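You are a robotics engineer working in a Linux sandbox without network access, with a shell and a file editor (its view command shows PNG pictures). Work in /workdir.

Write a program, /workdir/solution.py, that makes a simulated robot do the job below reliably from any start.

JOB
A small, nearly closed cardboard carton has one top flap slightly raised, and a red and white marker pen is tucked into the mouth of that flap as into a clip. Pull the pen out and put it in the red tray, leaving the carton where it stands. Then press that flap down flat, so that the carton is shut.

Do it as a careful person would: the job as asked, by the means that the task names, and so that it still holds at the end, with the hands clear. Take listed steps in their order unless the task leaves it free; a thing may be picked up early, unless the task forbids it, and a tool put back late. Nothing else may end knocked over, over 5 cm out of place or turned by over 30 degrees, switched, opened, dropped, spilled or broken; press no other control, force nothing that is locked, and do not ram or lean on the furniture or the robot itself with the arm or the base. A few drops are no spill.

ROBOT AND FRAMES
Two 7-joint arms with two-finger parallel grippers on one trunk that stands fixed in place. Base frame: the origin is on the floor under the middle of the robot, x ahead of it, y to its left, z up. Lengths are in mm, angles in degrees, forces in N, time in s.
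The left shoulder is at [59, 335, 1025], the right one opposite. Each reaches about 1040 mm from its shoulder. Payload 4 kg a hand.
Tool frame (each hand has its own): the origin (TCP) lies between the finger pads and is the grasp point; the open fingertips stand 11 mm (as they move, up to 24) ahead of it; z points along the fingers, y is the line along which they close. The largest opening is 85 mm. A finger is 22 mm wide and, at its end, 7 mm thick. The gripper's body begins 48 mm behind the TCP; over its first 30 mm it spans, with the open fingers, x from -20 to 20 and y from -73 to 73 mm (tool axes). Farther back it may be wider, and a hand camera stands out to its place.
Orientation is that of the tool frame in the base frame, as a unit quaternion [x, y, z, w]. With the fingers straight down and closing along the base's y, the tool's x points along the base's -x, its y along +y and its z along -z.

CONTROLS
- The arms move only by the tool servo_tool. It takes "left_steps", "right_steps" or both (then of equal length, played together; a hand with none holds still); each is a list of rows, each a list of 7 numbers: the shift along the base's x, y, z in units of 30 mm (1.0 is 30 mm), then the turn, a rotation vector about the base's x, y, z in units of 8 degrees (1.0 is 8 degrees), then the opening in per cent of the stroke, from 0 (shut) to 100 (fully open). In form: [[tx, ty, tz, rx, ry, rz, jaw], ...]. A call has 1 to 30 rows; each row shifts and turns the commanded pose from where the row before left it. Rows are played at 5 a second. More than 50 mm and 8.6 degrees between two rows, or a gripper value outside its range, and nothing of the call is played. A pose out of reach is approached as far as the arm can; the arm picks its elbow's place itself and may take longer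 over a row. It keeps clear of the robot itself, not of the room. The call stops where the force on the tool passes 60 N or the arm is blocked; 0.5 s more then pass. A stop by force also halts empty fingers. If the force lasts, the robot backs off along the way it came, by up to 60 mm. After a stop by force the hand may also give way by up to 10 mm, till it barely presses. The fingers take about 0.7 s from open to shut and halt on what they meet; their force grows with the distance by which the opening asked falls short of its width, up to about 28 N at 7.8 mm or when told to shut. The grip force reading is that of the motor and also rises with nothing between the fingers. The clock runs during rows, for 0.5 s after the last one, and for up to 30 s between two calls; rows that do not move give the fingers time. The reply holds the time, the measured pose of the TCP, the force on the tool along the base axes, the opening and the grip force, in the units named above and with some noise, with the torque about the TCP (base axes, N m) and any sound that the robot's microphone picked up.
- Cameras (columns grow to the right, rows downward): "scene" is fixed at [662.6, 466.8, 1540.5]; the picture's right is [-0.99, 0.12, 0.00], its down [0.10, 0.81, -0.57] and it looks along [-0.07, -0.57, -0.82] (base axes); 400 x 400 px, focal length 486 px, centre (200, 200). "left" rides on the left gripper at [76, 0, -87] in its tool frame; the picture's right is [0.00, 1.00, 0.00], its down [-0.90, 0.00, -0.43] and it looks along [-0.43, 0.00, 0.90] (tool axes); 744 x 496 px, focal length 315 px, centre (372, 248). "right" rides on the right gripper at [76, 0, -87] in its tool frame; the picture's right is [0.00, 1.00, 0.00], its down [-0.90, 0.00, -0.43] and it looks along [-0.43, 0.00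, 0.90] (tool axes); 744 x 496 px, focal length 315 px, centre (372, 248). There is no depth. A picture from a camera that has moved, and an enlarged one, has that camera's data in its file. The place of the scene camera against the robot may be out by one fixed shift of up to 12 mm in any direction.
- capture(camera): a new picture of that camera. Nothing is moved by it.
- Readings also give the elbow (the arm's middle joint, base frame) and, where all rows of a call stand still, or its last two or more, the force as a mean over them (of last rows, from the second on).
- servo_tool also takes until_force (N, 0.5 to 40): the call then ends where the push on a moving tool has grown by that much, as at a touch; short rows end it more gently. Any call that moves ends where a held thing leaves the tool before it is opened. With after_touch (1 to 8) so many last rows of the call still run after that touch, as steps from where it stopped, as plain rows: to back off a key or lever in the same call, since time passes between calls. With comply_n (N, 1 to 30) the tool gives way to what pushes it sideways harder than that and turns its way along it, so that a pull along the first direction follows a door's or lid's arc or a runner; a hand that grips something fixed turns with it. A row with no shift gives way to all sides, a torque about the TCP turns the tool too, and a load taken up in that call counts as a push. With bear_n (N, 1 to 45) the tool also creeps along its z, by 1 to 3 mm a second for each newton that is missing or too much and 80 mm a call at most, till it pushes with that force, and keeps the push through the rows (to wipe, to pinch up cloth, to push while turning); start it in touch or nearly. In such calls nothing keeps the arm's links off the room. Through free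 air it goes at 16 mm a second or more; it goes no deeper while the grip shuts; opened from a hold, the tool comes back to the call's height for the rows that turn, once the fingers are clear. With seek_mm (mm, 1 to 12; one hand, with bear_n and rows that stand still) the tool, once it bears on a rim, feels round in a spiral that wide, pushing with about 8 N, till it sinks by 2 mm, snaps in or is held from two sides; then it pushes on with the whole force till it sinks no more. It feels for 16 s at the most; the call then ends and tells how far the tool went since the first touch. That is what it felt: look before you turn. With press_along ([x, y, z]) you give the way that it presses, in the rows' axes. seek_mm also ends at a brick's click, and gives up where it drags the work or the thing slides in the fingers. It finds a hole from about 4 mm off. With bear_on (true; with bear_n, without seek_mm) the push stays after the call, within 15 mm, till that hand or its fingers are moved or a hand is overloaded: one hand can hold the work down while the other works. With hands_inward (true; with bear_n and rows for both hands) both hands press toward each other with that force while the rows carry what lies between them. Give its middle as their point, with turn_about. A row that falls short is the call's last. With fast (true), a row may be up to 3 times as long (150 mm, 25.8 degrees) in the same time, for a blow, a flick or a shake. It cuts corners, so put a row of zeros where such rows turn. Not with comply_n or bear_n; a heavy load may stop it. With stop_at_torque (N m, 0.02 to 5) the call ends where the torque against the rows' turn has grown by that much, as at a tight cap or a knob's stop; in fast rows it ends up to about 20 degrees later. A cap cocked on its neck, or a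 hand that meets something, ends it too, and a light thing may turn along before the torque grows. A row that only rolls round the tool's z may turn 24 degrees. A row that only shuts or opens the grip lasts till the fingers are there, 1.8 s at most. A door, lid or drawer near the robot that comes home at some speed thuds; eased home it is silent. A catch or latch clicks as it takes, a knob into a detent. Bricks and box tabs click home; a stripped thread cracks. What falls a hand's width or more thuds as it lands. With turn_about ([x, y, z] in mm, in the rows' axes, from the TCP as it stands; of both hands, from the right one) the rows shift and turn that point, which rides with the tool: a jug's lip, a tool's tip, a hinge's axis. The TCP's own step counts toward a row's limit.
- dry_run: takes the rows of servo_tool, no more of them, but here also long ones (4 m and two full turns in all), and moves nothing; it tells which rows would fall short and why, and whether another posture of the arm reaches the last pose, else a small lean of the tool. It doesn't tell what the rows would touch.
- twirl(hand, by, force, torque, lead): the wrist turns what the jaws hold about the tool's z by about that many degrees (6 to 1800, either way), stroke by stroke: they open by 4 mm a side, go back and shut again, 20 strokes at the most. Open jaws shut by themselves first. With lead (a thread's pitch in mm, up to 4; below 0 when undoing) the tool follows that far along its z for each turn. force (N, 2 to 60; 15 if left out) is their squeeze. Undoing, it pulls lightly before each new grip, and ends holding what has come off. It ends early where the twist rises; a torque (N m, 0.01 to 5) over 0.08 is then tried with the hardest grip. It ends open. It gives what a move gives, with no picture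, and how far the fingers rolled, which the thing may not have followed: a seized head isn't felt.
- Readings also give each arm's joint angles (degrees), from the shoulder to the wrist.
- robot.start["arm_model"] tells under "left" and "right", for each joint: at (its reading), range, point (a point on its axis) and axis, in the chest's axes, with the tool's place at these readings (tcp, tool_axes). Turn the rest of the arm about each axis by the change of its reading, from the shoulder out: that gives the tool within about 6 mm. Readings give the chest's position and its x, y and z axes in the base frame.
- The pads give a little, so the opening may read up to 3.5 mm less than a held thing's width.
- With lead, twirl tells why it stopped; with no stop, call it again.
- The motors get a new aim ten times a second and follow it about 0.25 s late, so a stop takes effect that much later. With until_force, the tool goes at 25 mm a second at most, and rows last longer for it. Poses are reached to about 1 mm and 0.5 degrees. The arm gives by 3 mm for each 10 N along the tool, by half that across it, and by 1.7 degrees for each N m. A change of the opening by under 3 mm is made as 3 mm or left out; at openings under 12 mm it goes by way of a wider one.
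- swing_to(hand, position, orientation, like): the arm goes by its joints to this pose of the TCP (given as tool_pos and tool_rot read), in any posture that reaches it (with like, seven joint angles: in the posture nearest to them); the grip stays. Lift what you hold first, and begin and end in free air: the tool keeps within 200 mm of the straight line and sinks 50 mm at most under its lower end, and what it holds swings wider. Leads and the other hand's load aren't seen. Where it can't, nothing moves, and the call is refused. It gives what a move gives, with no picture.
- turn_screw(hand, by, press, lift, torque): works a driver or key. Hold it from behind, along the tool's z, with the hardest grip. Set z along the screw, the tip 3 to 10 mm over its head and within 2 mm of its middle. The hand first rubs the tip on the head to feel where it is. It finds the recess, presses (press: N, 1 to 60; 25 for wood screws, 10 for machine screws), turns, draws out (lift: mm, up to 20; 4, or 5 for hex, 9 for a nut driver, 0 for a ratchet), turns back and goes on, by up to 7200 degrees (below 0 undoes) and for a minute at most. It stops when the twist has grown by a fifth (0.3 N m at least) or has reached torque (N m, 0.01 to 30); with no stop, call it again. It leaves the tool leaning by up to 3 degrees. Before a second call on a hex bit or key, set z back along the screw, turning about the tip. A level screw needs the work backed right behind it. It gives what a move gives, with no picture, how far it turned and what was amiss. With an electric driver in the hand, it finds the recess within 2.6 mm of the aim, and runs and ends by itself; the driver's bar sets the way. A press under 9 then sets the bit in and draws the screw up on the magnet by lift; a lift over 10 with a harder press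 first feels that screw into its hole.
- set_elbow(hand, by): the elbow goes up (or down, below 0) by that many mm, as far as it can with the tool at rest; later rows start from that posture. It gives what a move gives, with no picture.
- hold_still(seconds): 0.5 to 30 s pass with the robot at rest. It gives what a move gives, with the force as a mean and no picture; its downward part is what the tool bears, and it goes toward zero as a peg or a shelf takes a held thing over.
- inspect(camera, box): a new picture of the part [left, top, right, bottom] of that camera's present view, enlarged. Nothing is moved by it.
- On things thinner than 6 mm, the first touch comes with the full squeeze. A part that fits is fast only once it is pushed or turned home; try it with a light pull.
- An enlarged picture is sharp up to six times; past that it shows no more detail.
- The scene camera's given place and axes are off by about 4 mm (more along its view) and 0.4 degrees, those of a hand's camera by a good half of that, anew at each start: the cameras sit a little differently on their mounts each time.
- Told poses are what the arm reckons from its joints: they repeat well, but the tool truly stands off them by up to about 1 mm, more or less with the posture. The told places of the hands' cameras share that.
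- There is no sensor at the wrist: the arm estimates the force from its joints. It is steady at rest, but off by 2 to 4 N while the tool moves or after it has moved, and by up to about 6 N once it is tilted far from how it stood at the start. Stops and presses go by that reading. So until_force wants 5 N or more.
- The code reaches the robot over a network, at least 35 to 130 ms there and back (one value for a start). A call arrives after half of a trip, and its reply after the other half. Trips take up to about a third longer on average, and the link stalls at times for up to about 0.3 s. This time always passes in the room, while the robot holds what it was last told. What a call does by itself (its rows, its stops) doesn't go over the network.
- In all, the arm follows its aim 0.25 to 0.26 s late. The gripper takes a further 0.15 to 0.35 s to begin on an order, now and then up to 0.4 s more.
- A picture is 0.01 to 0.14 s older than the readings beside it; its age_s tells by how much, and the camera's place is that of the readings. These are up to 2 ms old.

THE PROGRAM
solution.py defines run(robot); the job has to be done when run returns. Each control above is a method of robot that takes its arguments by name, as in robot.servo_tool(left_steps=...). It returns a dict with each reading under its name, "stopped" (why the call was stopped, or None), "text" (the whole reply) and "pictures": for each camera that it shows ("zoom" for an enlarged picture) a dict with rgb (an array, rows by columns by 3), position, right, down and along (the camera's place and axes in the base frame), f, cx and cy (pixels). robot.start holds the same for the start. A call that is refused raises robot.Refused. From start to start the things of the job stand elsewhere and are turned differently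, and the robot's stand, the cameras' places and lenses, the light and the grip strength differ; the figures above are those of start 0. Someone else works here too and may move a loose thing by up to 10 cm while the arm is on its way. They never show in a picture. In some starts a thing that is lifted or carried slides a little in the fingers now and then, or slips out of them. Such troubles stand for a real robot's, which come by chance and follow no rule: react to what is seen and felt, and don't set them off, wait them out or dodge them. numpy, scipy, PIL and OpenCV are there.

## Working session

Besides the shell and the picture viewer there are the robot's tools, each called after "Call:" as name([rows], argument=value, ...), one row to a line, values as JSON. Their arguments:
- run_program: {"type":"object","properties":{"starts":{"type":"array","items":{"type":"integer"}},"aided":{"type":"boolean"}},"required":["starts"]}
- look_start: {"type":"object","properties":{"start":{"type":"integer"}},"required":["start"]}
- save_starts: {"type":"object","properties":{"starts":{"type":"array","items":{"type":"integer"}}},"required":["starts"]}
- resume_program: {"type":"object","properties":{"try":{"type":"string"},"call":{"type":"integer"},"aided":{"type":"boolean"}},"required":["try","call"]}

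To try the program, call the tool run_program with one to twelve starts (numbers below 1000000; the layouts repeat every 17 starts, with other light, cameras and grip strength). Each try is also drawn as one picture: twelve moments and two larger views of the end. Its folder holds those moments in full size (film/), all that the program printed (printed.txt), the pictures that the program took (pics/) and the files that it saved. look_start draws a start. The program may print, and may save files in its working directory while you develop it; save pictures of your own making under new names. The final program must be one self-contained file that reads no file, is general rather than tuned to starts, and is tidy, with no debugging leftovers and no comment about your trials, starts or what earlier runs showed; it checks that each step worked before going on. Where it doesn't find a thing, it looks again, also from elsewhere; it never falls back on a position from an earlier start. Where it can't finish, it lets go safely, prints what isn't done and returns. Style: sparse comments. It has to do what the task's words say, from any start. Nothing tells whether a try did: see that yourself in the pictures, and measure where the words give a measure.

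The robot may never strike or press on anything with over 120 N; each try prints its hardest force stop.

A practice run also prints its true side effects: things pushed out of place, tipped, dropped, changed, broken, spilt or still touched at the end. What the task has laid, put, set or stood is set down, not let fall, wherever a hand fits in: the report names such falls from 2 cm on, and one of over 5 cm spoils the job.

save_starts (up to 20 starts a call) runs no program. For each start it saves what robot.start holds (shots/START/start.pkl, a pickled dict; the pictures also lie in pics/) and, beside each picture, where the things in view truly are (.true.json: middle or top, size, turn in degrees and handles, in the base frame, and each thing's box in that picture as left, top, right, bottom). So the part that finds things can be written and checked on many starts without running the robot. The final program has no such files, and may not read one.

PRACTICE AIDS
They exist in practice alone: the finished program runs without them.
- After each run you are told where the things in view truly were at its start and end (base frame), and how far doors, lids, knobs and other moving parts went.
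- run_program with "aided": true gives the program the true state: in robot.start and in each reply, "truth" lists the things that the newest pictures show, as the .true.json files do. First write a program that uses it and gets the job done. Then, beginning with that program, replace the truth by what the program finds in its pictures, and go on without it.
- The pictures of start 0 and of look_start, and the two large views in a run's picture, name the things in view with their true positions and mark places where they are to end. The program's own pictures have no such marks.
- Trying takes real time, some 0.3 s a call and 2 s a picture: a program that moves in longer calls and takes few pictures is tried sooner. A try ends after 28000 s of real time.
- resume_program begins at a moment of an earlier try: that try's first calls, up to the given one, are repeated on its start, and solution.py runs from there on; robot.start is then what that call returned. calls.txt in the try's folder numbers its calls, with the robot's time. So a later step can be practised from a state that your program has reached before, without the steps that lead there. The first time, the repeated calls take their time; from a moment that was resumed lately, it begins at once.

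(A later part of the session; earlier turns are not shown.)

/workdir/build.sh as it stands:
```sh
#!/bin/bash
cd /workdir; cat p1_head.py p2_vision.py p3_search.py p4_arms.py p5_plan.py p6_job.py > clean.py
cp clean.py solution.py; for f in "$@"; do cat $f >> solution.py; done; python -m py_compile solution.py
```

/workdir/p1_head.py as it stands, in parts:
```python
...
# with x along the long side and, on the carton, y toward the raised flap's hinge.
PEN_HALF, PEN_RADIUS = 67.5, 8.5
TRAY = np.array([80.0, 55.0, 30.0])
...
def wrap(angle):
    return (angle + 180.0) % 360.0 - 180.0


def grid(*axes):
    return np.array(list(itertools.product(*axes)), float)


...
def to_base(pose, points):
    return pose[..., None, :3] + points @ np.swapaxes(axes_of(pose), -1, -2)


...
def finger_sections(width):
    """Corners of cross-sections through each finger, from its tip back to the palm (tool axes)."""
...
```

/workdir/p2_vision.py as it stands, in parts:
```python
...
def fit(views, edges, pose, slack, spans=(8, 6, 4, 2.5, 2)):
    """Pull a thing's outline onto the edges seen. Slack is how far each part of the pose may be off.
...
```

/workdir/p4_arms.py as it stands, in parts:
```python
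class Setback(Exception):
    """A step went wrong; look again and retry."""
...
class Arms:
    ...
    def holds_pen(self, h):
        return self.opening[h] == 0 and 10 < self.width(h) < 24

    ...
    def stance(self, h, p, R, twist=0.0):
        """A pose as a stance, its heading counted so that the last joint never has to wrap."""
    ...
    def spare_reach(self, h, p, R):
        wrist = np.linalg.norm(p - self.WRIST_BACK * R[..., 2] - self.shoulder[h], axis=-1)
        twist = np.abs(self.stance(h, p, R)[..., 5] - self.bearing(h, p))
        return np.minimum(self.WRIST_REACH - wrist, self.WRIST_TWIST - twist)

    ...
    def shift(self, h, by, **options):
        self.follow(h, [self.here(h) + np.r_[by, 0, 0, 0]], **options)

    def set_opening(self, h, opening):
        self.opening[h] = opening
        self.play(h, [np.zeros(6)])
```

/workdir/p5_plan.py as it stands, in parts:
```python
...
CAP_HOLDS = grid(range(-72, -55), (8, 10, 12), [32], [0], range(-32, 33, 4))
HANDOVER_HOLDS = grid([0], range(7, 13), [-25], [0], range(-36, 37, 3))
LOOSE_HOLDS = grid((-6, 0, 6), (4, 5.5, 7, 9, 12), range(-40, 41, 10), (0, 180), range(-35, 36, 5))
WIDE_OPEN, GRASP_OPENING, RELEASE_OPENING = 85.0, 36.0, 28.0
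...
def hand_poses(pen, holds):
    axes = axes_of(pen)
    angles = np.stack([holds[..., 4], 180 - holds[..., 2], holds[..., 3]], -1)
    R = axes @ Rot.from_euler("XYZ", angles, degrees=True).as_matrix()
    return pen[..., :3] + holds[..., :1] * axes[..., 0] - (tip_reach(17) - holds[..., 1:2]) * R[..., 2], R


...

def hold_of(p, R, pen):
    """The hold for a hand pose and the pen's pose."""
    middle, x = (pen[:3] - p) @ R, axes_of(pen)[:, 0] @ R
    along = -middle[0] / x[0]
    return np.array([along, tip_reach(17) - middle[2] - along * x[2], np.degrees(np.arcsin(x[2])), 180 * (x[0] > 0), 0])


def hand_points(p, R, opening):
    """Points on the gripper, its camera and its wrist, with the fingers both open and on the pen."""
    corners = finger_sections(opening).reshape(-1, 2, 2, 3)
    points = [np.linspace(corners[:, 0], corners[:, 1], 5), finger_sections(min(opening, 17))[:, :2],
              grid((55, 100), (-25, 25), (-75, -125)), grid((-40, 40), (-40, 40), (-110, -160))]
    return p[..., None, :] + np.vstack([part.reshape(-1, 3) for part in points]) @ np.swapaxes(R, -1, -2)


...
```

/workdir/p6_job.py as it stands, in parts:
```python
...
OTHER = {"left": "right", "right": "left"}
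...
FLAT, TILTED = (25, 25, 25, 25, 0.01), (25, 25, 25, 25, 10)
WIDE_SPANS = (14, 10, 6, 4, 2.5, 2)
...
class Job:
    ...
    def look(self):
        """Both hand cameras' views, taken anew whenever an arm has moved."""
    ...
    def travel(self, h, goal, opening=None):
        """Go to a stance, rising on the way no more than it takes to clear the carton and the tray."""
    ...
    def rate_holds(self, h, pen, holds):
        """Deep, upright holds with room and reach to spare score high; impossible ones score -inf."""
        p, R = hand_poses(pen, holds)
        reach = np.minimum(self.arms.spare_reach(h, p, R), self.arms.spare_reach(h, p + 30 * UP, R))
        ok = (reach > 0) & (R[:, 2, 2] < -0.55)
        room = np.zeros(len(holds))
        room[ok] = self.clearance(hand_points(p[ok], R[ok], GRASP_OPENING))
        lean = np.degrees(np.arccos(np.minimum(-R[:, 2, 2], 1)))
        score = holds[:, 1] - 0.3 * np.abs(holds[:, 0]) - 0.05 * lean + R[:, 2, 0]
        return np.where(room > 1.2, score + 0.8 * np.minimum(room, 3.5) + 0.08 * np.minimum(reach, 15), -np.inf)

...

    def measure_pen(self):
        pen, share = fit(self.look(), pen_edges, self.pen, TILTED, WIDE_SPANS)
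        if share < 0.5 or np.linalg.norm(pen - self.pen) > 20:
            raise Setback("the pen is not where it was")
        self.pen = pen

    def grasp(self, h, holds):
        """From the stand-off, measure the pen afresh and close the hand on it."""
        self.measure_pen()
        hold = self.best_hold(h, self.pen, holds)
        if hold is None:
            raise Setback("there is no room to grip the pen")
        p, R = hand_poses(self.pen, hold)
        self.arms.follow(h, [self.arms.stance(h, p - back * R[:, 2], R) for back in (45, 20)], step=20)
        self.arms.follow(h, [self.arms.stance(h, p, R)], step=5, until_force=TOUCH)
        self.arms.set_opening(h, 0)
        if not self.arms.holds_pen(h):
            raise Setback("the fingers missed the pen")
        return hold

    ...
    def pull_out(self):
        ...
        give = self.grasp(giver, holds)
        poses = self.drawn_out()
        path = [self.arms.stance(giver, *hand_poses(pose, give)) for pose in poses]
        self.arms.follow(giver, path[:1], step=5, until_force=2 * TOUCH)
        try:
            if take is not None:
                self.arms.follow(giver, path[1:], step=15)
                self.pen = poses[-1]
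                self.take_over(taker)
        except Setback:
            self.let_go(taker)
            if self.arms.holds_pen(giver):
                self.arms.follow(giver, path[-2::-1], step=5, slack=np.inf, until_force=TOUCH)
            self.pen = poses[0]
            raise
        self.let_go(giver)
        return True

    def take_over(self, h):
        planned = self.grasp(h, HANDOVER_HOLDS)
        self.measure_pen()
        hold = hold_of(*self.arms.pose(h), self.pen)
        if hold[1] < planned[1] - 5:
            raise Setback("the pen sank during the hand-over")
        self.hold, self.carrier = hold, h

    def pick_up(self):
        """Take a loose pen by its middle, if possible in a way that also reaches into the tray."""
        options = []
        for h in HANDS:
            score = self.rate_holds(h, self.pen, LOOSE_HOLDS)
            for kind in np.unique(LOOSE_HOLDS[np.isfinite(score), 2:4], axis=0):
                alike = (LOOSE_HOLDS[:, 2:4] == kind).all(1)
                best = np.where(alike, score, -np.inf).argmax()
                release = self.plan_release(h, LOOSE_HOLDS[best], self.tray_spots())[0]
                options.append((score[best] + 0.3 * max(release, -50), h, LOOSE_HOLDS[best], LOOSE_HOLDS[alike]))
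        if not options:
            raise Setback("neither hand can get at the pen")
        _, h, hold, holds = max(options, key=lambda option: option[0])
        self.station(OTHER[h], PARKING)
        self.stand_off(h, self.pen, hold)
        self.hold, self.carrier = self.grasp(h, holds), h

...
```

Call:
run_program(starts=[2,3,4,10], aided=true)

```text
start 2: the program ran to its end; ended at 84 s after 50 calls; force stops 0; side effects: none; picture: runs/010_start2/film.png
truly, at the start (base frame, mm): marker pen middle [813.0, -143.0, 845.0], turned -90.0 degrees; red reject tray top [796.0, 179.0, 783.0], turned 169.0 degrees; screw carton back flap middle [844.0, -120.0, 845.0], turned to -65.0 degrees (shut -90.0, open 0.0); screw carton front flap middle [798.0, -120.0, 835.0], turned to -90.0 degrees (shut -90.0, open 5.0); screw carton right flap middle [820.0, -165.0, 832.0], turned to -90.0 degrees (shut -90.0, open 13.0); screw carton left flap middle [820.0, -75.0, 832.0], turned to -90.0 degrees (shut -90.0, open 0.0); screw carton middle [820.0, -120.0, 807.0], turned -90.0 degrees; red reject tray middle [796.0, 179.0, 795.0], turned 169.0 degrees
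truly, at the end (base frame, mm): marker pen middle [796.0, 178.0, 792.0], turned -41.0 degrees; red reject tray top [796.0, 179.0, 783.0], turned 169.0 degrees; screw carton back flap middle [842.0, -120.0, 835.0], turned to -90.0 degrees (shut -90.0, open 0.0); screw carton front flap middle [798.0, -120.0, 835.0], turned to -90.0 degrees (shut -90.0, open 5.0); screw carton right flap middle [820.0, -165.0, 832.0], turned to -90.0 degrees (shut -90.0, open 13.0); screw carton left flap middle [820.0, -75.0, 832.0], turned to -90.0 degrees (shut -90.0, open 0.0); screw carton middle [820.0, -120.0, 807.0], turned -90.0 degrees; screw middle [837.0, -140.0, 786.0], turned -78.0 degrees; red reject tray middle [796.0, 179.0, 795.0], turned 169.0 degrees; cable gland middle [1016.0, -242.0, 792.0], turned 125.0 degrees; cross-head screwdriver middle [1020.0, 134.0, 792.0], turned -96.0 degrees; screw middle [1010.0, -320.0, 785.0], turned -87.0 degrees; screw middle [1020.0, -308.0, 785.0], turned 158.0 degrees; screw middle [1030.0, -330.0, 785.0], turned -2.0 degrees; screw middle [1008.0, -363.0, 785.0], turned 88.0 degrees; socket box middle [1090.0, -250.0, 804.0], turned -87.0 degrees
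truly, parts that move: screw carton back flap turns from -90 (shut) to 0 (open) degrees: -65 at the start, -90 to -65 on the way, -90 at the end; screw carton front flap turns from -90 (shut) to 5 (open) degrees: -90 at the start, -90 to -90 on the way, -90 at the end; screw carton right flap turns from -90 (shut) to 13 (open) degrees: -90 at the start, -90 to -90 on the way, -90 at the end; screw carton left flap turns from -90 (shut) to 0 (open) degrees: -90 at the start, -90 to -90 on the way, -90 at the end; parts scale tare button slides from 0 (shut) to 2 (open) mm: -0 at the start, -0 to -0 on the way, -0 at the end; socket lid turns from 0 (shut) to 115 (open) degrees: -0 at the start, -0 to -0 on the way, -0 at the end; gland carton front flap turns from -90 (shut) to 11 (open) degrees: 11 at the start, 11 to 11 on the way, 11 at the end; gasket carton front flap turns from -90 (shut) to 8 (open) degrees: 8 at the start, 8 to 8 on the way, 8 at the end
Done: the pen is in the tray and the flap is shut.

start 3: the program ran to its end; ended at 208 s after 176 calls; force stops 0; side effects: none; picture: runs/010_start3/film.png
truly, at the start (base frame, mm): marker pen middle [713.0, -143.0, 845.0], turned -90.0 degrees; red reject tray top [725.0, 213.0, 783.0], turned -39.0 degrees; screw carton back flap middle [744.0, -120.0, 845.0], turned to -65.0 degrees (shut -90.0, open 0.0); screw carton front flap middle [698.0, -120.0, 835.0], turned to -90.0 degrees (shut -90.0, open 5.0); screw carton right flap middle [720.0, -165.0, 832.0], turned to -90.0 degrees (shut -90.0, open 13.0); screw carton left flap middle [720.0, -74.0, 832.0], turned to -90.0 degrees (shut -90.0, open 0.0); screw carton middle [720.0, -120.0, 807.0], turned -90.0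 degrees; red reject tray middle [725.0, 213.0, 795.0], turned -39.0 degrees
truly, at the end (base frame, mm): marker pen middle [722.0, 217.0, 792.0], turned -70.0 degrees; red reject tray top [725.0, 213.0, 783.0], turned -39.0 degrees; screw carton back flap middle [747.0, -116.0, 835.0], turned to -90.0 degrees (shut -90.0, open 0.0); screw carton front flap middle [703.0, -119.0, 835.0], turned to -90.0 degrees (shut -90.0, open 5.0); screw carton right flap middle [728.0, -163.0, 832.0], turned to -90.0 degrees (shut -90.0, open 13.0); screw carton left flap middle [722.0, -72.0, 832.0], turned to -90.0 degrees (shut -90.0, open 0.0); screw carton middle [725.0, -118.0, 807.0], turned -87.0 degrees; screw middle [743.0, -137.0, 786.0], turned -76.0 degrees; cable gland middle [916.0, -242.0, 792.0], turned 125.0 degrees; screw middle [910.0, -319.0, 785.0], turned -87.0 degrees; screw middle [920.0, -307.0, 785.0], turned 158.0 degrees; cross-head screwdriver middle [920.0, 134.0, 792.0], turned -96.0 degrees; red reject tray middle [725.0, 213.0, 795.0], turned -39.0 degrees; screw middle [930.0, -330.0, 785.0], turned -2.0 degrees; screw middle [908.0, -363.0, 785.0], turned 88.0 degrees; socket box middle [990.0, -250.0, 804.0], turned -87.0 degrees
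truly, parts that move: screw carton back flap turns from -90 (shut) to 0 (open) degrees: -65 at the start, -90 to -65 on the way, -90 at the end; screw carton front flap turns from -90 (shut) to 5 (open) degrees: -90 at the start, -90 to -90 on the way, -90 at the end; screw carton right flap turns from -90 (shut) to 13 (open) degrees: -90 at the start, -90 to -90 on the way, -90 at the end; screw carton left flap turns from -90 (shut) to 0 (open) degrees: -90 at the start, -90 to -90 on the way, -90 at the end; socket lid turns from 0 (shut) to 115 (open) degrees: -0 at the start, -0 to -0 on the way, -0 at the end; gland carton front flap turns from -90 (shut) to 11 (open) degrees: 11 at the start, 11 to 11 on the way, 11 at the end; gasket carton right flap turns from -90 (shut) to 0 (open) degrees: 0 at the start, 0 to 0 on the way, 0 at the end
Trying again: the pen is not where it was.
Trying again: the pen sank during the hand-over.
Trying again: the pen sank during the hand-over.
Trying again: the pen is not where it was.
Trying again: the pen sank during the hand-over.
Done: the pen is in the tray and the flap is shut.

start 4: the program ran to its end; ended at 80 s after 50 calls; force stops 0; side effects: none; picture: runs/010_start4/film.png
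truly, at the start (base frame, mm): marker pen middle [813.0, -193.0, 845.0], turned -90.0 degrees; red reject tray top [856.0, 104.0, 783.0], turned 8.0 degrees; screw carton back flap middle [844.0, -170.0, 845.0], turned to -65.0 degrees (shut -90.0, open 0.0); screw carton front flap middle [798.0, -170.0, 835.0], turned to -90.0 degrees (shut -90.0, open 5.0); screw carton right flap middle [820.0, -215.0, 832.0], turned to -90.0 degrees (shut -90.0, open 13.0); screw carton left flap middle [820.0, -125.0, 832.0], turned to -90.0 degrees (shut -90.0, open 0.0); screw carton middle [820.0, -170.0, 807.0], turned -90.0 degrees
truly, at the end (base frame, mm): marker pen middle [856.0, 103.0, 792.0], turned -23.0 degrees; red reject tray top [856.0, 104.0, 783.0], turned 8.0 degrees; screw carton back flap middle [842.0, -170.0, 835.0], turned to -90.0 degrees (shut -90.0, open 0.0); screw carton front flap middle [798.0, -170.0, 835.0], turned to -90.0 degrees (shut -90.0, open 5.0); screw carton right flap middle [820.0, -215.0, 832.0], turned to -90.0 degrees (shut -90.0, open 13.0); screw carton left flap middle [820.0, -125.0, 832.0], turned to -90.0 degrees (shut -90.0, open 0.0); screw carton middle [820.0, -170.0, 807.0], turned -90.0 degrees; screw middle [837.0, -190.0, 786.0], turned -78.0 degrees; red reject tray middle [856.0, 104.0, 795.0], turned 8.0 degrees; cable gland middle [1016.0, -292.0, 792.0], turned 125.0 degrees; cross-head screwdriver middle [1020.0, 84.0, 792.0], turned -96.0 degrees; screw middle [1010.0, -370.0, 785.0], turned -87.0 degrees; screw middle [1020.0, -358.0, 785.0], turned 158.0 degrees; screw middle [1030.0, -380.0, 785.0], turned -2.0 degrees; screw middle [1008.0, -413.0, 785.0], turned 88.0 degrees; socket box middle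 [1090.0, -300.0, 804.0], turned -87.0 degrees
truly, parts that move: screw carton back flap turns from -90 (shut) to 0 (open) degrees: -65 at the start, -90 to -65 on the way, -90 at the end; screw carton front flap turns from -90 (shut) to 5 (open) degrees: -90 at the start, -90 to -90 on the way, -90 at the end; screw carton right flap turns from -90 (shut) to 13 (open) degrees: -90 at the start, -90 to -90 on the way, -90 at the end; screw carton left flap turns from -90 (shut) to 0 (open) degrees: -90 at the start, -90 to -90 on the way, -90 at the end; gland carton front flap turns from -90 (shut) to 11 (open) degrees: 11 at the start, 11 to 11 on the way, 11 at the end; gasket carton front flap turns from -90 (shut) to 8 (open) degrees: 8 at the start, 8 to 8 on the way, 8 at the end; socket lid turns from 0 (shut) to 115 (open) degrees: -0 at the start, -0 to -0 on the way, -0 at the end
Done: the pen is in the tray and the flap is shut.

start 10: the program ran to its end; ended at 83 s after 51 calls; force stops 0; side effects: none; picture: runs/010_start10/film.png
truly, at the start (base frame, mm): marker pen middle [813.0, -143.0, 845.0], turned -90.0 degrees; red reject tray top [752.0, 76.0, 783.0], turned 157.0 degrees; screw carton back flap middle [844.0, -120.0, 845.0], turned to -65.0 degrees (shut -90.0, open 0.0); red reject tray middle [752.0, 76.0, 795.0], turned 157.0 degrees; screw carton left flap middle [820.0, -75.0, 832.0], turned to -90.0 degrees (shut -90.0, open 0.0); screw carton front flap middle [798.0, -120.0, 835.0], turned to -90.0 degrees (shut -90.0, open 5.0); screw carton right flap middle [820.0, -165.0, 832.0], turned to -90.0 degrees (shut -90.0, open 13.0)
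truly, at the end (base frame, mm): marker pen middle [751.0, 75.0, 792.0], turned -53.0 degrees; red reject tray top [752.0, 76.0, 783.0], turned 157.0 degrees; screw carton back flap middle [843.0, -120.0, 835.0], turned to -90.0 degrees (shut -90.0, open 0.0); screw carton front flap middle [799.0, -120.0, 835.0], turned to -90.0 degrees (shut -90.0, open 5.0); screw carton right flap middle [821.0, -165.0, 832.0], turned to -90.0 degrees (shut -90.0, open 13.0); screw carton left flap middle [821.0, -74.0, 832.0], turned to -90.0 degrees (shut -90.0, open 0.0); screw carton middle [821.0, -120.0, 807.0], turned -90.0 degrees; screw middle [838.0, -139.0, 786.0], turned -78.0 degrees; red reject tray middle [752.0, 76.0, 795.0], turned 157.0 degrees; cable gland middle [1016.0, -242.0, 792.0], turned 125.0 degrees; cross-head screwdriver middle [1020.0, 134.0, 792.0], turned -96.0 degrees; screw middle [1010.0, -320.0, 785.0], turned -87.0 degrees; screw middle [1020.0, -308.0, 785.0], turned 158.0 degrees; screw middle [1030.0, -330.0, 785.0], turned -2.0 degrees; screw middle [1008.0, -363.0, 785.0], turned 88.0 degrees; socket box middle [1090.0, -250.0, 804.0], turned -87.0 degrees
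truly, parts that move: screw carton back flap turns from -90 (shut) to 0 (open) degrees: -65 at the start, -90 to -65 on the way, -90 at the end; screw carton left flap turns from -90 (shut) to 0 (open) degrees: -90 at the start, -90 to -90 on the way, -90 at the end; screw carton front flap turns from -90 (shut) to 5 (open) degrees: -90 at the start, -90 to -90 on the way, -90 at the end; screw carton right flap turns from -90 (shut) to 13 (open) degrees: -90 at the start, -90 to -90 on the way, -90 at the end; parts scale tare button slides from 0 (shut) to 2 (open) mm: -0 at the start, -0 to -0 on the way, -0 at the end; gasket carton front flap turns from -90 (shut) to 8 (open) degrees: 8 at the start, 8 to 8 on the way, 8 at the end; gland carton front flap turns from -90 (shut) to 11 (open) degrees: 11 at the start, 11 to 11 on the way, 11 at the end; gasket carton right flap turns from -90 (shut) to 0 (open) degrees: 0 at the start, 0 to 0 on the way, 0 at the end
Done: the pen is in the tray and the flap is shut.
```

```bash
cd /workdir && grep -E "TRUE|raised|hold |grasp|', 0\)|see pen|see carton|stopped|heard" $(find runs/010_start3 -name trace.txt) | cut -c1-150 | head -90; for s in 2 4 10; do echo == $s; grep -E "TRUE|raised|  hold|', 0\)|seam|heard" $(find runs/010_start$s -name trace.txt) | cut -c1-120 | sed -n 4,11p; done
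```

```text
      TRUE pen [713.0, -143.0, 845.0] -90.0 0 [836.0, 854.0]
    see pen True [ 712.9 -141.4  844.6   90.4   -0.2] 0.69s
    see carton True [ 718.9 -118.6  782.2   90.4    0. ] 0.07s
    see pen True [ 712.9 -141.4  844.6   90.4   -0.2] 0.02s
    see carton True [ 718.9 -119.2  781.2  270.4    0. ] 0.02s
    best_hold [-66.  12.  32.   0.   0.] 0.02s
    best_hold [  0.  12. -25.   0.   0.] 0.00s
      TRUE pen [713.0, -143.0, 845.0] -90.0 0 [836.0, 854.0]
    see carton True [ 719.6 -119.2  781.4  270.     0. ] 0.07s
    best_hold [-65.  12.  32.   0.   0.] 0.04s
  34.5 ('right', 0) w 20.0 F [0.2, -0.6, -1.0] [-0.2, -0.3, 2.3] 
    grasp [-65.  12.  32.   0.   0.] 0.07s
      TRUE pen [691.0, -138.0, 867.0] -90.0 18 [838.0, 896.0]
    best_hold [  0.  12. -25.   0.  -3.] 0.00s
  42.0 ('left', 0) w 16.9 F [-0.3, -1.2, -0.5] [0.8, -0.1, 0.3] 
    grasp [  0.  12. -25.   0.  -3.] 0.09s
      TRUE pen [691.0, -138.0, 867.0] -90.0 18 [838.0, 896.0]
take_over raised Setback('the pen is not where it was')
      TRUE pen [691.0, -142.0, 845.0] -90.0 0 [836.0, 854.0]
    see pen True [ 691.2 -140.8  846.    89.5   -0.7] 0.02s
    see carton True [ 719.4 -118.9  781.5  270.     0. ] 0.02s
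    best_hold [-56.  12.  32.   0.   0.] 0.02s
    best_hold [  0.  12. -25.   0.   0.] 0.00s
      TRUE pen [691.0, -142.0, 845.0] -90.0 0 [836.0, 854.0]
    see carton True [ 719.5 -119.4  781.8  270.     0. ] 0.06s
    best_hold [-56.  12.  32.   0.   0.] 0.02s
  59.3 ('right', 0) w 20.0 F [0.5, -0.7, -2.2] [0.3, 0.2, 1.8] 
    grasp [-56.  12.  32.   0.   0.] 0.05s
      TRUE pen [691.0, -137.0, 867.0] -90.0 20 [836.0, 898.0]
    best_hold [  0.  12. -25.   0.  -3.] 0.00s
  66.1 ('left', 0) w 16.9 F [0.3, 0.4, -2.0] [0.4, -0.1, 0.0] 
    grasp [  0.  12. -25.   0.  -3.] 0.09s
      TRUE pen [691.0, -137.0, 867.0] -90.0 20 [836.0, 898.0]
take_over raised Setback('the pen sank during the hand-over')
      TRUE pen [692.0, -141.0, 845.0] -90.0 0 [836.0, 854.0]
    see pen True [ 692.2 -140.6  846.    89.4   -0.6] 0.02s
    see carton True [ 721.7 -117.4  781.8  271.7    0. ] 0.02s
    best_hold [-56.  12.  32.   0.  -4.] 0.02s
    best_hold [  0.  12. -25.   0.   0.] 0.00s
      TRUE pen [692.0, -141.0, 845.0] -90.0 0 [836.0, 854.0]
    see carton True [ 721.5 -117.4  781.7  271.8    0. ] 0.07s
    best_hold [-56.  12.  32.   0.  -4.] 0.02s
  83.9 ('right', 0) w 20.0 F [-0.9, -1.5, -0.2] [-0.4, 1.1, 2.6] 
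    grasp [-56.  12.  32.   0.  -4.] 0.06s
      TRUE pen [692.0, -137.0, 866.0] -90.0 18 [836.0, 895.0]
    best_hold [  0.  12. -25.   0.  -3.] 0.00s
  90.7 ('left', 0) w 16.9 F [0.7, -0.3, -1.1] [0.6, 0.1, -0.3] 
    grasp [  0.  12. -25.   0.  -3.] 0.10s
      TRUE pen [692.0, -137.0, 866.0] -90.0 18 [837.0, 895.0]
take_over raised Setback('the pen sank during the hand-over')
      TRUE pen [692.0, -141.0, 845.0] -90.0 0 [836.0, 854.0]
    see pen True [ 692.1 -140.2  846.1   89.2   -0.7] 0.02s
    see carton True [ 723.1 -116.6  781.8  272.5    0. ] 0.02s
    best_hold [-56.  12.  32.   0.  -4.] 0.02s
    best_hold [  0.  12. -25.   0.   0.] 0.00s
      TRUE pen [692.0, -141.0, 845.0] -90.0 0 [836.0, 854.0]
    see carton True [ 723.3 -116.7  781.8  272.7    0. ] 0.08s
    best_hold [-56.  12.  32.   0.  -4.] 0.02s
 108.4 ('right', 0) w 20.3 F [0.0, -0.1, -1.0] [0.6, 0.2, 3.5] 
    grasp [-56.  12.  32.   0.  -4.] 0.06s
      TRUE pen [692.0, -135.0, 866.0] -90.0 18 [836.0, 895.0]
    best_hold [  0.  12. -25.   0.   0.] 0.00s
 114.8 ('left', 0) w 16.4 F [-1.2, -1.2, -0.8] [0.7, 0.6, 1.2] 
    grasp [  0.  12. -25.   0.   0.] 0.09s
      TRUE pen [692.0, -135.0, 866.0] -90.0 18 [837.0, 896.0]
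take_over raised Setback('the pen is not where it was')
      TRUE pen [691.0, -141.0, 845.0] -90.0 0 [836.0, 854.0]
    see pen True [ 691.5 -139.4  846.    89.4   -0.7] 0.02s
    see carton True [ 723.1 -116.3  781.5  272.7    0. ] 0.02s
    best_hold [-56.  12.  32.   0.  -4.] 0.02s
    best_hold [  0.  12. -25.   0.   0.] 0.00s
      TRUE pen [691.0, -141.0, 845.0] -90.0 0 [836.0, 854.0]
    see carton True [ 722.9 -117.   782.   272.6    0. ] 0.08s
    best_hold [-56.  12.  32.   0.  -4.] 0.02s
 133.3 ('right', 0) w 20.0 F [0.5, -1.6, -0.5] [0.2, 1.2, 0.2] 
    grasp [-56.  12.  32.   0.  -4.] 0.05s
      TRUE pen [691.0, -136.0, 866.0] -90.0 19 [835.0, 896.0]
    best_hold [  0.  12. -25.   0.  -3.] 0.00s
 140.1 ('left', 0) w 17.2 F [0.6, -0.4, -0.4] [-0.4, 1.2, 1.0] 
    grasp [  0.  12. -25.   0.  -3.] 0.09s
      TRUE pen [691.0, -136.0, 866.0] -90.0 18 [836.0, 896.0]
take_over raised Setback('the pen sank during the hand-over')
      TRUE pen [691.0, -140.0, 846.0] -91.0 18 [834.0, 857.0]
    see pen True [ 691.1 -139.6  846.3   89.2   -0.6] 0.02s
    see carton True [ 723.1 -116.8  781.9  272.7    0. ] 0.02s
    best_hold [-56.  12.  32.   0.  -4.] 0.02s
    best_hold [  0.  12. -25.   0.   0.] 0.00s
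      TRUE pen [691.0, -140.0, 846.0] -91.0 18 [834.0, 857.0]
    see carton True [ 723.1 -116.9  781.5  272.9    0. ] 0.08s
    best_hold [-57.  12.  32.   0.  -4.] 0.02s
== 2
      TRUE pen [790.0, -136.0, 868.0] -89.0 18 [839.0, 897.0]
  40.4 ('left', 0) w 16.7 F [1.8, -0.4, 1.0] [-0.5, -0.5, -0.6] 
      TRUE pen [790.0, -137.0, 868.0] -89.0 18 [839.0, 897.0]
    hold [ -1.9  12.1 -25.4   0.    0. ] [ 790.3 -134.9  869.9   93.6   11.3] 0.16s
      TRUE pen [796.0, 178.0, 837.0] -41.0 21 [815.0, 860.0]
      TRUE pen [796.0, 178.0, 792.0] -41.0 18 [781.0, 804.0]
      TRUE pen [796.0, 178.0, 792.0] -41.0 18 [781.0, 804.0]
    seam_width 12.8 0.02s
== 4
      TRUE pen [790.0, -186.0, 867.0] -89.0 18 [837.0, 897.0]
  38.3 ('left', 0) w 16.8 F [-1.4, -0.7, 1.5] [-0.6, -2.0, -4.2] 
      TRUE pen [790.0, -186.0, 867.0] -90.0 18 [837.0, 897.0]
    hold [ -0.3  12.7 -25.3   0.    0. ] [ 792.1 -186.4  867.5   89.7   16.8] 0.15s
      TRUE pen [857.0, 104.0, 839.0] -21.0 19 [826.0, 852.0]
      TRUE pen [856.0, 103.0, 792.0] -23.0 18 [781.0, 804.0]
      TRUE pen [856.0, 103.0, 792.0] -23.0 18 [781.0, 804.0]
    seam_width 13.600000000000001 0.03s
== 10
      TRUE pen [790.0, -136.0, 866.0] -89.0 17 [837.0, 895.0]
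  41.6 ('left', 0) w 16.3 F [0.4, 1.1, 0.0] [-1.1, 2.3, -0.4] 
      TRUE pen [789.0, -136.0, 867.0] -89.0 17 [838.0, 895.0]
    hold [  0.7  12.2 -23.7   0.    0. ] [ 793.5 -135.8  866.2   86.1   16.9] 0.17s
      TRUE pen [751.0, 74.0, 841.0] -53.0 17 [828.0, 854.0]
      TRUE pen [751.0, 75.0, 792.0] -53.0 18 [781.0, 804.0]
      TRUE pen [751.0, 75.0, 792.0] -53.0 18 [781.0, 804.0]
    seam_width 13.8 0.02s
```

```bash
cd /workdir && python - <<'E'
import re
s=open('p5_plan.py').read()
a=s.index('def hold_of'); b=s.index('def hand_points'); s=s[:a]+s[b:]
s=s.replace("HANDOVER_HOLDS = grid([0],","HANDOVER_HOLDS = grid([PEN_BALANCE],")
s=s.replace("LOOSE_HOLDS = grid((-6, 0, 6), (4, 5.5, 7, 9, 12),","LOOSE_HOLDS = grid(PEN_BALANCE + np.array([-7, 0, 7]), (3, 4, 5, 6, 7, 9, 12),")
s=s.replace("points = [np.linspace(corners[:, 0], corners[:, 1], 5), finger_sections(min(opening, 17))[:, :2],",
 "tips = np.vstack([finger_sections(width)[:, 0] for width in (opening, min(opening, 17))]).reshape(-1, 2, 2, 3)\n    points = [np.linspace(corners[:, 0], corners[:, 1], 3), np.linspace(tips[:, 0], tips[:, 1], 9),")
open('p5_plan.py','w').write(s)
s=open('p1_head.py').read()
s=s.replace("PEN_HALF, PEN_RADIUS = 67.5, 8.5","PEN_HALF, PEN_RADIUS, PEN_BALANCE = 67.5, 8.5, -2.0")
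open('p1_head.py','w').write(s)
s=open('p6_job.py').read()
a=s.index('    def take_over'); b=s.index('    def pick_up'); s=s[:a]+s[b:]
s=s.replace('''                self.take_over(taker)
''','''                hold = self.grasp(taker, HANDOVER_HOLDS)
                if not self.arms.holds_pen(giver):
                    raise Setback("the pen slipped during the hand-over")
                self.hold, self.carrier = hold, taker
''')
a=s.index('    def measure_pen'); b=s.index('    def grasp'); s=s[:a]+s[b:]
s=s.replace('''        self.measure_pen()
        hold =''','''        pen, share = fit(self.look(), pen_edges, self.pen, TILTED, WIDE_SPANS)
        if share < 0.5 or np.linalg.norm(pen - self.pen) > 20:
            raise Setback("the pen is not where it was")
        self.pen = pen
        hold =''')
s=s.replace("0.3 * np.abs(holds[:, 0])","0.3 * np.abs(holds[:, 0] - PEN_BALANCE)").replace("np.minimum(room, 3.5)","np.minimum(room, 4.5)")
open('p6_job.py','w').write(s)
s=open('dev.py').read()
s=re.sub(r"    wrapm\(Job, 'take_over'.*\n","",s)
open('dev.py','w').write(s)
E
cat > fault.py <<'E'


# practice only: injected faults, chosen by the tray's place
_run2 = run
def run(robot):
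    tr = [t for t in robot.start['truth'] if t['name'] == 'red reject tray'][0]
    x, y = (tr.get('top') or tr['centre'])[:2]
    fault = FAULTS.get((round(x), round(y)), FAULTS.get('any'))
    print('FAULT', fault)
    state = dict(n=0)
    _deliver, _grasp, _press = Job.deliver, Job.grasp, Job.press_flap
    def drop_at(J, pen):
        h = J.carrier
        hold = J.hold.copy()
        for roll in (0, -10, -20, -30, 10, 20, 30):
            hold[4] = roll; p, R = hand_poses(pen, hold)
            if J.arms.spare_reach(h, p, R) > 0: break
        J.travel(h, J.arms.stance(h, p, R))
        J.arms.set_opening(h, 40); J.arms.shift(h, [0, 0, 40]); J.arms.set_opening(h, 0)
        raise Setback('injected drop')
    def deliver(J):
        state['n'] += 1
        if state['n'] == 1:
            if fault[0] == 'tray_rel': drop_at(J, np.r_[to_base(J.tray, np.array([fault[1]], float))[0], 180 + wrap(J.tray[3] + fault[2]) % 180 - 90, 0])
            if fault[0] == 'abs': drop_at(J, np.r_[J.carton[:3] + fault[1], fault[2], 0])
            if fault[0] == 'moved': J.tray = J.tray + fault[1]
        return _deliver(J)
    def grasp(J, h, holds):
        if fault[0] == 'giver' and holds is HANDOVER_HOLDS and state.setdefault('g', 0) < fault[1]:
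            state['g'] += 1
            if fault[2]: J.look()
            seen = J.views
            J.arms.set_opening(OTHER[h], 34); J.arms.set_opening(OTHER[h], 0)
            if fault[2]: J.viewed_at = J.arms.now
        return _grasp(J, h, holds)
    Job.deliver, Job.grasp = deliver, grasp
    _run2(robot)
E
cat > f1.py <<'E'
FAULTS = {(821,59):('giver',1,0), (733,56):('giver',2,1), (766,223):('abs',[-20,170,30],130), (720,333):('abs',[-10,-135,30],60),
 (828,285):('tray_rel',[0,55,52],0), (790,195):('moved',[70,-70,0,15,0])}
E
./build.sh dev.py fault.py f1.py
```

```text
(no output)
```

Call:
run_program(starts=[1,5,6,14,9,7], aided=true)

```text
start 1: the program ran to its end; ended at 128 s after 74 calls; force stops 0; side effects: none; picture: runs/011_start1/film.png
truly, at the start (base frame, mm): marker pen middle [763.0, -143.0, 845.0], turned -90.0 degrees; red reject tray top [821.0, 59.0, 783.0], turned -148.0 degrees; screw carton back flap middle [794.0, -120.0, 845.0], turned to -65.0 degrees (shut -90.0, open 0.0); screw carton right flap middle [770.0, -165.0, 832.0], turned to -90.0 degrees (shut -90.0, open 13.0); screw carton front flap middle [748.0, -120.0, 835.0], turned to -90.0 degrees (shut -90.0, open 5.0); screw carton left flap middle [770.0, -75.0, 832.0], turned to -90.0 degrees (shut -90.0, open 0.0); red reject tray middle [821.0, 59.0, 795.0], turned -148.0 degrees; screw carton middle [770.0, -120.0, 807.0], turned -90.0 degrees
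truly, at the end (base frame, mm): marker pen middle [819.0, 56.0, 792.0], turned 3.0 degrees; red reject tray top [821.0, 59.0, 783.0], turned -148.0 degrees; screw carton back flap middle [793.0, -120.0, 835.0], turned to -90.0 degrees (shut -90.0, open 0.0); screw carton front flap middle [749.0, -120.0, 835.0], turned to -90.0 degrees (shut -90.0, open 5.0); screw carton left flap middle [771.0, -74.0, 832.0], turned to -90.0 degrees (shut -90.0, open 0.0); screw carton right flap middle [771.0, -165.0, 832.0], turned to -90.0 degrees (shut -90.0, open 13.0); screw carton middle [771.0, -120.0, 807.0], turned -90.0 degrees; screw middle [788.0, -140.0, 786.0], turned -78.0 degrees; red reject tray middle [821.0, 59.0, 795.0], turned -148.0 degrees; cable gland middle [966.0, -242.0, 792.0], turned 125.0 degrees; cross-head screwdriver middle [970.0, 134.0, 792.0], turned -96.0 degrees; screw middle [960.0, -320.0, 785.0], turned -87.0 degrees; screw middle [970.0, -308.0, 785.0], turned 158.0 degrees; screw middle [980.0, -330.0, 785.0], turned -2.0 degrees; screw middle [958.0, -363.0, 785.0], turned 88.0 degrees; socket box middle [1040.0, -250.0, 804.0], turned -87.0 degrees
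truly, parts that move: screw carton back flap turns from -90 (shut) to 0 (open) degrees: -65 at the start, -90 to -65 on the way, -90 at the end; screw carton right flap turns from -90 (shut) to 13 (open) degrees: -90 at the start, -90 to -90 on the way, -90 at the end; screw carton front flap turns from -90 (shut) to 5 (open) degrees: -90 at the start, -90 to -90 on the way, -90 at the end; screw carton left flap turns from -90 (shut) to 0 (open) degrees: -90 at the start, -90 to -90 on the way, -90 at the end; socket lid turns from 0 (shut) to 115 (open) degrees: -0 at the start, -0 to -0 on the way, -0 at the end; gasket carton front flap turns from -90 (shut) to 8 (open) degrees: 8 at the start, 8 to 8 on the way, 8 at the end; gasket carton right flap turns from -90 (shut) to 0 (open) degrees: 0 at the start, 0 to 0 on the way, 0 at the end; gland carton front flap turns from -90 (shut) to 11 (open) degrees: 11 at the start, 11 to 11 on the way, 11 at the end
FAULT ('giver', 1, 0)
Trying again: the pen is not where it was.
Done: the pen is in the tray and the flap is shut.

start 5: the program ran to its end; ended at 128 s after 97 calls; force stops 0; side effects: none; picture: runs/011_start5/film.png
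truly, at the start (base frame, mm): marker pen middle [763.0, -193.0, 845.0], turned -90.0 degrees; red reject tray top [733.0, 56.0, 783.0], turned 8.0 degrees; screw carton back flap middle [794.0, -170.0, 845.0], turned to -65.0 degrees (shut -90.0, open 0.0); red reject tray middle [733.0, 56.0, 795.0], turned 8.0 degrees; screw carton left flap middle [770.0, -125.0, 832.0], turned to -90.0 degrees (shut -90.0, open 0.0); screw carton front flap middle [748.0, -170.0, 835.0], turned to -90.0 degrees (shut -90.0, open 5.0); screw carton middle [770.0, -170.0, 807.0], turned -90.0 degrees; screw carton right flap middle [770.0, -215.0, 832.0], turned to -90.0 degrees (shut -90.0, open 13.0)
truly, at the end (base frame, mm): marker pen middle [732.0, 55.0, 793.0], turned -22.0 degrees; red reject tray top [733.0, 56.0, 783.0], turned 8.0 degrees; screw carton back flap middle [791.0, -171.0, 835.0], turned to -90.0 degrees (shut -90.0, open 0.0); screw carton front flap middle [747.0, -170.0, 835.0], turned to -90.0 degrees (shut -90.0, open 5.0); screw carton right flap middle [768.0, -216.0, 832.0], turned to -90.0 degrees (shut -90.0, open 13.0); screw carton left flap middle [769.0, -125.0, 832.0], turned to -90.0 degrees (shut -90.0, open 0.0); screw carton middle [769.0, -170.0, 807.0], turned -91.0 degrees; screw middle [786.0, -190.0, 786.0], turned -79.0 degrees; red reject tray middle [733.0, 56.0, 795.0], turned 8.0 degrees; cable gland middle [966.0, -292.0, 792.0], turned 125.0 degrees; cross-head screwdriver middle [970.0, 84.0, 792.0], turned -96.0 degrees; screw middle [960.0, -370.0, 785.0], turned -87.0 degrees; screw middle [970.0, -358.0, 785.0], turned 158.0 degrees; screw middle [980.0, -380.0, 785.0], turned -2.0 degrees; screw middle [958.0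, -413.0, 785.0], turned 88.0 degrees; socket box middle [1040.0, -300.0, 804.0], turned -87.0 degrees
truly, parts that move: screw carton back flap turns from -90 (shut) to 0 (open) degrees: -65 at the start, -90 to -65 on the way, -90 at the end; screw carton left flap turns from -90 (shut) to 0 (open) degrees: -90 at the start, -90 to -90 on the way, -90 at the end; screw carton front flap turns from -90 (shut) to 5 (open) degrees: -90 at the start, -90 to -90 on the way, -90 at the end; screw carton right flap turns from -90 (shut) to 13 (open) degrees: -90 at the start, -90 to -90 on the way, -90 at the end; socket lid turns from 0 (shut) to 115 (open) degrees: -0 at the start, -0 to -0 on the way, -0 at the end; socket lid turns from 0 (shut) to 115 (open) degrees: -0 at the start, -0 to -0 on the way, -0 at the end; socket lid turns from 0 (shut) to 115 (open) degrees: -0 at the start, -0 to -0 on the way, -0 at the end; gasket carton front flap turns from -90 (shut) to 8 (open) degrees: 8 at the start, 8 to 8 on the way, 8 at the end
FAULT ('giver', 2, 1)
Trying again: the fingers missed the pen.
Trying again: the fingers missed the pen.
Done: the pen is in the tray and the flap is shut.

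start 6: the program ran to its end; ended at 106 s after 66 calls; force stops 0; side effects: none; picture: runs/011_start6/film.png
truly, at the start (base frame, mm): marker pen middle [713.0, -93.0, 845.0], turned -90.0 degrees; red reject tray top [766.0, 223.0, 783.0], turned -84.0 degrees; screw carton back flap middle [744.0, -70.0, 845.0], turned to -65.0 degrees (shut -90.0, open 0.0); screw carton front flap middle [698.0, -70.0, 835.0], turned to -90.0 degrees (shut -90.0, open 5.0); screw carton right flap middle [720.0, -115.0, 832.0], turned to -90.0 degrees (shut -90.0, open 13.0); screw carton left flap middle [720.0, -25.0, 832.0], turned to -90.0 degrees (shut -90.0, open 0.0); screw carton middle [720.0, -70.0, 807.0], turned -90.0 degrees; red reject tray middle [766.0, 223.0, 795.0], turned -84.0 degrees
truly, at the end (base frame, mm): marker pen middle [766.0, 223.0, 792.0], turned -60.0 degrees; red reject tray top [766.0, 223.0, 783.0], turned -84.0 degrees; screw carton back flap middle [743.0, -70.0, 835.0], turned to -90.0 degrees (shut -90.0, open 0.0); screw carton front flap middle [699.0, -70.0, 835.0], turned to -90.0 degrees (shut -90.0, open 5.0); screw carton left flap middle [721.0, -24.0, 832.0], turned to -90.0 degrees (shut -90.0, open 0.0); screw carton right flap middle [721.0, -115.0, 832.0], turned to -90.0 degrees (shut -90.0, open 13.0); screw carton middle [721.0, -70.0, 807.0], turned -90.0 degrees; screw middle [738.0, -89.0, 786.0], turned -78.0 degrees; cable gland middle [916.0, -192.0, 792.0], turned 125.0 degrees; red reject tray middle [766.0, 223.0, 795.0], turned -84.0 degrees; cross-head screwdriver middle [920.0, 184.0, 792.0], turned -96.0 degrees; screw middle [910.0, -270.0, 785.0], turned -87.0 degrees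; screw middle [920.0, -258.0, 785.0], turned 158.0 degrees; screw middle [930.0, -280.0, 785.0], turned -2.0 degrees; screw middle [908.0, -313.0, 785.0], turned 88.0 degrees; socket box middle [990.0, -200.0, 804.0], turned -87.0 degrees
truly, parts that move: screw carton back flap turns from -90 (shut) to 0 (open) degrees: -65 at the start, -90 to -65 on the way, -90 at the end; screw carton front flap turns from -90 (shut) to 5 (open) degrees: -90 at the start, -90 to -90 on the way, -90 at the end; screw carton right flap turns from -90 (shut) to 13 (open) degrees: -90 at the start, -90 to -90 on the way, -90 at the end; screw carton left flap turns from -90 (shut) to 0 (open) degrees: -90 at the start, -90 to -90 on the way, -90 at the end; socket lid turns from 0 (shut) to 115 (open) degrees: -0 at the start, -0 to -0 on the way, -0 at the end; socket lid turns from 0 (shut) to 115 (open) degrees: -0 at the start, -0 to -0 on the way, -0 at the end; socket lid turns from 0 (shut) to 115 (open) degrees: -0 at the start, -0 to -0 on the way, -0 at the end; gasket carton front flap turns from -90 (shut) to 8 (open) degrees: 8 at the start, 8 to 8 on the way, 8 at the end
FAULT ('abs', [-20, 170, 30], 130)
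Trying again: injected drop.
Done: the pen is in the tray and the flap is shut.

start 14: the program ran to its end; ended at 106 s after 64 calls; force stops 0; side effects: none; picture: runs/011_start14/film.png
truly, at the start (base frame, mm): marker pen middle [763.0, -93.0, 845.0], turned -90.0 degrees; red reject tray top [720.0, 333.0, 783.0], turned -9.0 degrees; screw carton back flap middle [794.0, -70.0, 845.0], turned to -65.0 degrees (shut -90.0, open 0.0); red reject tray middle [720.0, 333.0, 795.0], turned -9.0 degrees; screw carton front flap middle [748.0, -70.0, 835.0], turned to -90.0 degrees (shut -90.0, open 5.0)
truly, at the end (base frame, mm): marker pen middle [715.0, 326.0, 792.0], turned -39.0 degrees; red reject tray top [720.0, 333.0, 783.0], turned -9.0 degrees; screw carton back flap middle [793.0, -70.0, 835.0], turned to -90.0 degrees (shut -90.0, open 0.0); screw carton front flap middle [749.0, -70.0, 835.0], turned to -90.0 degrees (shut -90.0, open 5.0); screw carton right flap middle [771.0, -115.0, 832.0], turned to -90.0 degrees (shut -90.0, open 13.0); screw carton left flap middle [771.0, -24.0, 832.0], turned to -90.0 degrees (shut -90.0, open 0.0); screw carton middle [771.0, -70.0, 807.0], turned -90.0 degrees; screw middle [788.0, -89.0, 786.0], turned -78.0 degrees; cable gland middle [966.0, -192.0, 792.0], turned 125.0 degrees; red reject tray middle [720.0, 333.0, 795.0], turned -9.0 degrees; cross-head screwdriver middle [970.0, 184.0, 792.0], turned -96.0 degrees; screw middle [960.0, -270.0, 785.0], turned -87.0 degrees; screw middle [970.0, -258.0, 785.0], turned 158.0 degrees; screw middle [980.0, -280.0, 785.0], turned -2.0 degrees; screw middle [958.0, -313.0, 785.0], turned 88.0 degrees; socket box middle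 [1040.0, -200.0, 804.0], turned -87.0 degrees
truly, parts that move: screw carton back flap turns from -90 (shut) to 0 (open) degrees: -65 at the start, -90 to -65 on the way, -90 at the end; screw carton front flap turns from -90 (shut) to 5 (open) degrees: -90 at the start, -90 to -90 on the way, -90 at the end; screw carton left flap turns from -90 (shut) to 0 (open) degrees: -90 at the start, -90 to -90 on the way, -90 at the end; screw carton right flap turns from -90 (shut) to 13 (open) degrees: -90 at the start, -90 to -90 on the way, -90 at the end; gland carton front flap turns from -90 (shut) to 11 (open) degrees: 11 at the start, 11 to 11 on the way, 11 at the end; gasket carton front flap turns from -90 (shut) to 8 (open) degrees: 8 at the start, 8 to 8 on the way, 8 at the end; socket lid turns from 0 (shut) to 115 (open) degrees: -0 at the start, -0 to -0 on the way, -0 at the end; gland carton right flap turns from -90 (shut) to 0 (open) degrees: -3 at the start, -3 to -3 on the way, -3 at the end
FAULT ('abs', [-10, -135, 30], 60)
Trying again: the left hand stopped short (out of reach).
Trying again: the left hand stopped short (stopped in row 13 (left hand): the held thing left the tool; the commanded pose is now the measured one).
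Done: the pen is in the tray and the flap is shut.

start 9: the program ran to its end; ended at 116 s after 67 calls; force stops 0; side effects: none; picture: runs/011_start9/film.png
truly, at the start (base frame, mm): marker pen middle [763.0, -143.0, 845.0], turned -90.0 degrees; red reject tray top [828.0, 285.0, 783.0], turned 151.0 degrees; screw carton back flap middle [794.0, -120.0, 845.0], turned to -65.0 degrees (shut -90.0, open 0.0); screw carton front flap middle [748.0, -120.0, 835.0], turned to -90.0 degrees (shut -90.0, open 5.0); screw carton right flap middle [770.0, -165.0, 832.0], turned to -90.0 degrees (shut -90.0, open 13.0); screw carton left flap middle [770.0, -74.0, 832.0], turned to -90.0 degrees (shut -90.0, open 0.0); screw carton middle [770.0, -120.0, 807.0], turned -90.0 degrees
truly, at the end (base frame, mm): marker pen middle [829.0, 285.0, 792.0], turned 128.0 degrees; red reject tray top [828.0, 285.0, 783.0], turned 151.0 degrees; screw carton back flap middle [792.0, -120.0, 835.0], turned to -90.0 degrees (shut -90.0, open 0.0); screw carton front flap middle [748.0, -120.0, 835.0], turned to -90.0 degrees (shut -90.0, open 5.0); screw carton right flap middle [770.0, -165.0, 832.0], turned to -90.0 degrees (shut -90.0, open 13.0); screw carton left flap middle [770.0, -74.0, 832.0], turned to -90.0 degrees (shut -90.0, open 0.0); screw carton middle [770.0, -120.0, 807.0], turned -90.0 degrees; screw middle [787.0, -139.0, 786.0], turned -78.0 degrees; cable gland middle [966.0, -242.0, 792.0], turned 125.0 degrees; cross-head screwdriver middle [970.0, 134.0, 792.0], turned -96.0 degrees; screw middle [960.0, -319.0, 785.0], turned -87.0 degrees; screw middle [970.0, -307.0, 785.0], turned 158.0 degrees; screw middle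 [980.0, -330.0, 785.0], turned -2.0 degrees; screw middle [958.0, -363.0, 785.0], turned 88.0 degrees; socket box middle [1040.0, -250.0, 804.0], turned -87.0 degrees; grey parts tray middle [1005.0, -320.0, 787.0], turned -90.0 degrees
truly, parts that move: screw carton back flap turns from -90 (shut) to 0 (open) degrees: -65 at the start, -90 to -65 on the way, -90 at the end; screw carton front flap turns from -90 (shut) to 5 (open) degrees: -90 at the start, -90 to -90 on the way, -90 at the end; screw carton right flap turns from -90 (shut) to 13 (open) degrees: -90 at the start, -90 to -90 on the way, -90 at the end; screw carton left flap turns from -90 (shut) to 0 (open) degrees: -90 at the start, -90 to -90 on the way, -90 at the end; socket lid turns from 0 (shut) to 115 (open) degrees: -0 at the start, -0 to -0 on the way, -0 at the end; socket lid turns from 0 (shut) to 115 (open) degrees: -0 at the start, -0 to -0 on the way, -0 at the end; socket lid turns from 0 (shut) to 115 (open) degrees: -0 at the start, -0 to -0 on the way, -0 at the end; gland carton front flap turns from -90 (shut) to 11 (open) degrees: 11 at the start, 11 to 11 on the way, 11 at the end
FAULT ('tray_rel', [0, 55, 52], 0)
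Trying again: injected drop.
Done: the pen is in the tray and the flap is shut.

start 7: the program ran to its end; ended at 85 s after 51 calls; force stops 0; side effects: none; picture: runs/011_start7/film.png
truly, at the start (base frame, mm): marker pen middle [763.0, -143.0, 845.0], turned -90.0 degrees; red reject tray top [790.0, 195.0, 783.0], turned 123.0 degrees; screw carton back flap middle [794.0, -120.0, 845.0], turned to -65.0 degrees (shut -90.0, open 0.0); screw carton front flap middle [748.0, -120.0, 835.0], turned to -90.0 degrees (shut -90.0, open 5.0); screw carton right flap middle [770.0, -165.0, 832.0], turned to -90.0 degrees (shut -90.0, open 13.0); screw carton left flap middle [770.0, -75.0, 832.0], turned to -90.0 degrees (shut -90.0, open 0.0); screw carton middle [770.0, -120.0, 807.0], turned -90.0 degrees
truly, at the end (base frame, mm): marker pen middle [791.0, 196.0, 792.0], turned -27.0 degrees; red reject tray top [790.0, 195.0, 783.0], turned 123.0 degrees; screw carton back flap middle [792.0, -120.0, 835.0], turned to -90.0 degrees (shut -90.0, open 0.0); screw carton front flap middle [748.0, -120.0, 835.0], turned to -90.0 degrees (shut -90.0, open 5.0); screw carton right flap middle [770.0, -165.0, 832.0], turned to -90.0 degrees (shut -90.0, open 13.0); screw carton left flap middle [770.0, -74.0, 832.0], turned to -90.0 degrees (shut -90.0, open 0.0); screw carton middle [770.0, -120.0, 807.0], turned -90.0 degrees; screw middle [787.0, -139.0, 786.0], turned -78.0 degrees; cable gland middle [966.0, -242.0, 792.0], turned 125.0 degrees; red reject tray middle [790.0, 195.0, 795.0], turned 123.0 degrees; cross-head screwdriver middle [970.0, 134.0, 792.0], turned -96.0 degrees; screw middle [960.0, -320.0, 785.0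], turned -87.0 degrees; screw middle [970.0, -308.0, 785.0], turned 158.0 degrees; screw middle [980.0, -330.0, 785.0], turned -2.0 degrees; screw middle [958.0, -363.0, 785.0], turned 88.0 degrees; socket box middle [1040.0, -250.0, 804.0], turned -87.0 degrees
truly, parts that move: screw carton back flap turns from -90 (shut) to 0 (open) degrees: -65 at the start, -90 to -65 on the way, -90 at the end; screw carton front flap turns from -90 (shut) to 5 (open) degrees: -90 at the start, -90 to -90 on the way, -90 at the end; screw carton right flap turns from -90 (shut) to 13 (open) degrees: -90 at the start, -90 to -90 on the way, -90 at the end; screw carton left flap turns from -90 (shut) to 0 (open) degrees: -90 at the start, -90 to -90 on the way, -90 at the end; socket lid turns from 0 (shut) to 115 (open) degrees: -0 at the start, -0 to -0 on the way, -0 at the end; gasket carton front flap turns from -90 (shut) to 8 (open) degrees: 8 at the start, 8 to 8 on the way, 8 at the end; gland carton front flap turns from -90 (shut) to 11 (open) degrees: 11 at the start, 11 to 11 on the way, 11 at the end; gasket carton left flap turns from -90 (shut) to 0 (open) degrees: -15 at the start, -15 to -15 on the way, -15 at the end
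FAULT ('moved', [70, -70, 0, 15, 0])
Done: the pen is in the tray and the flap is shut.
```

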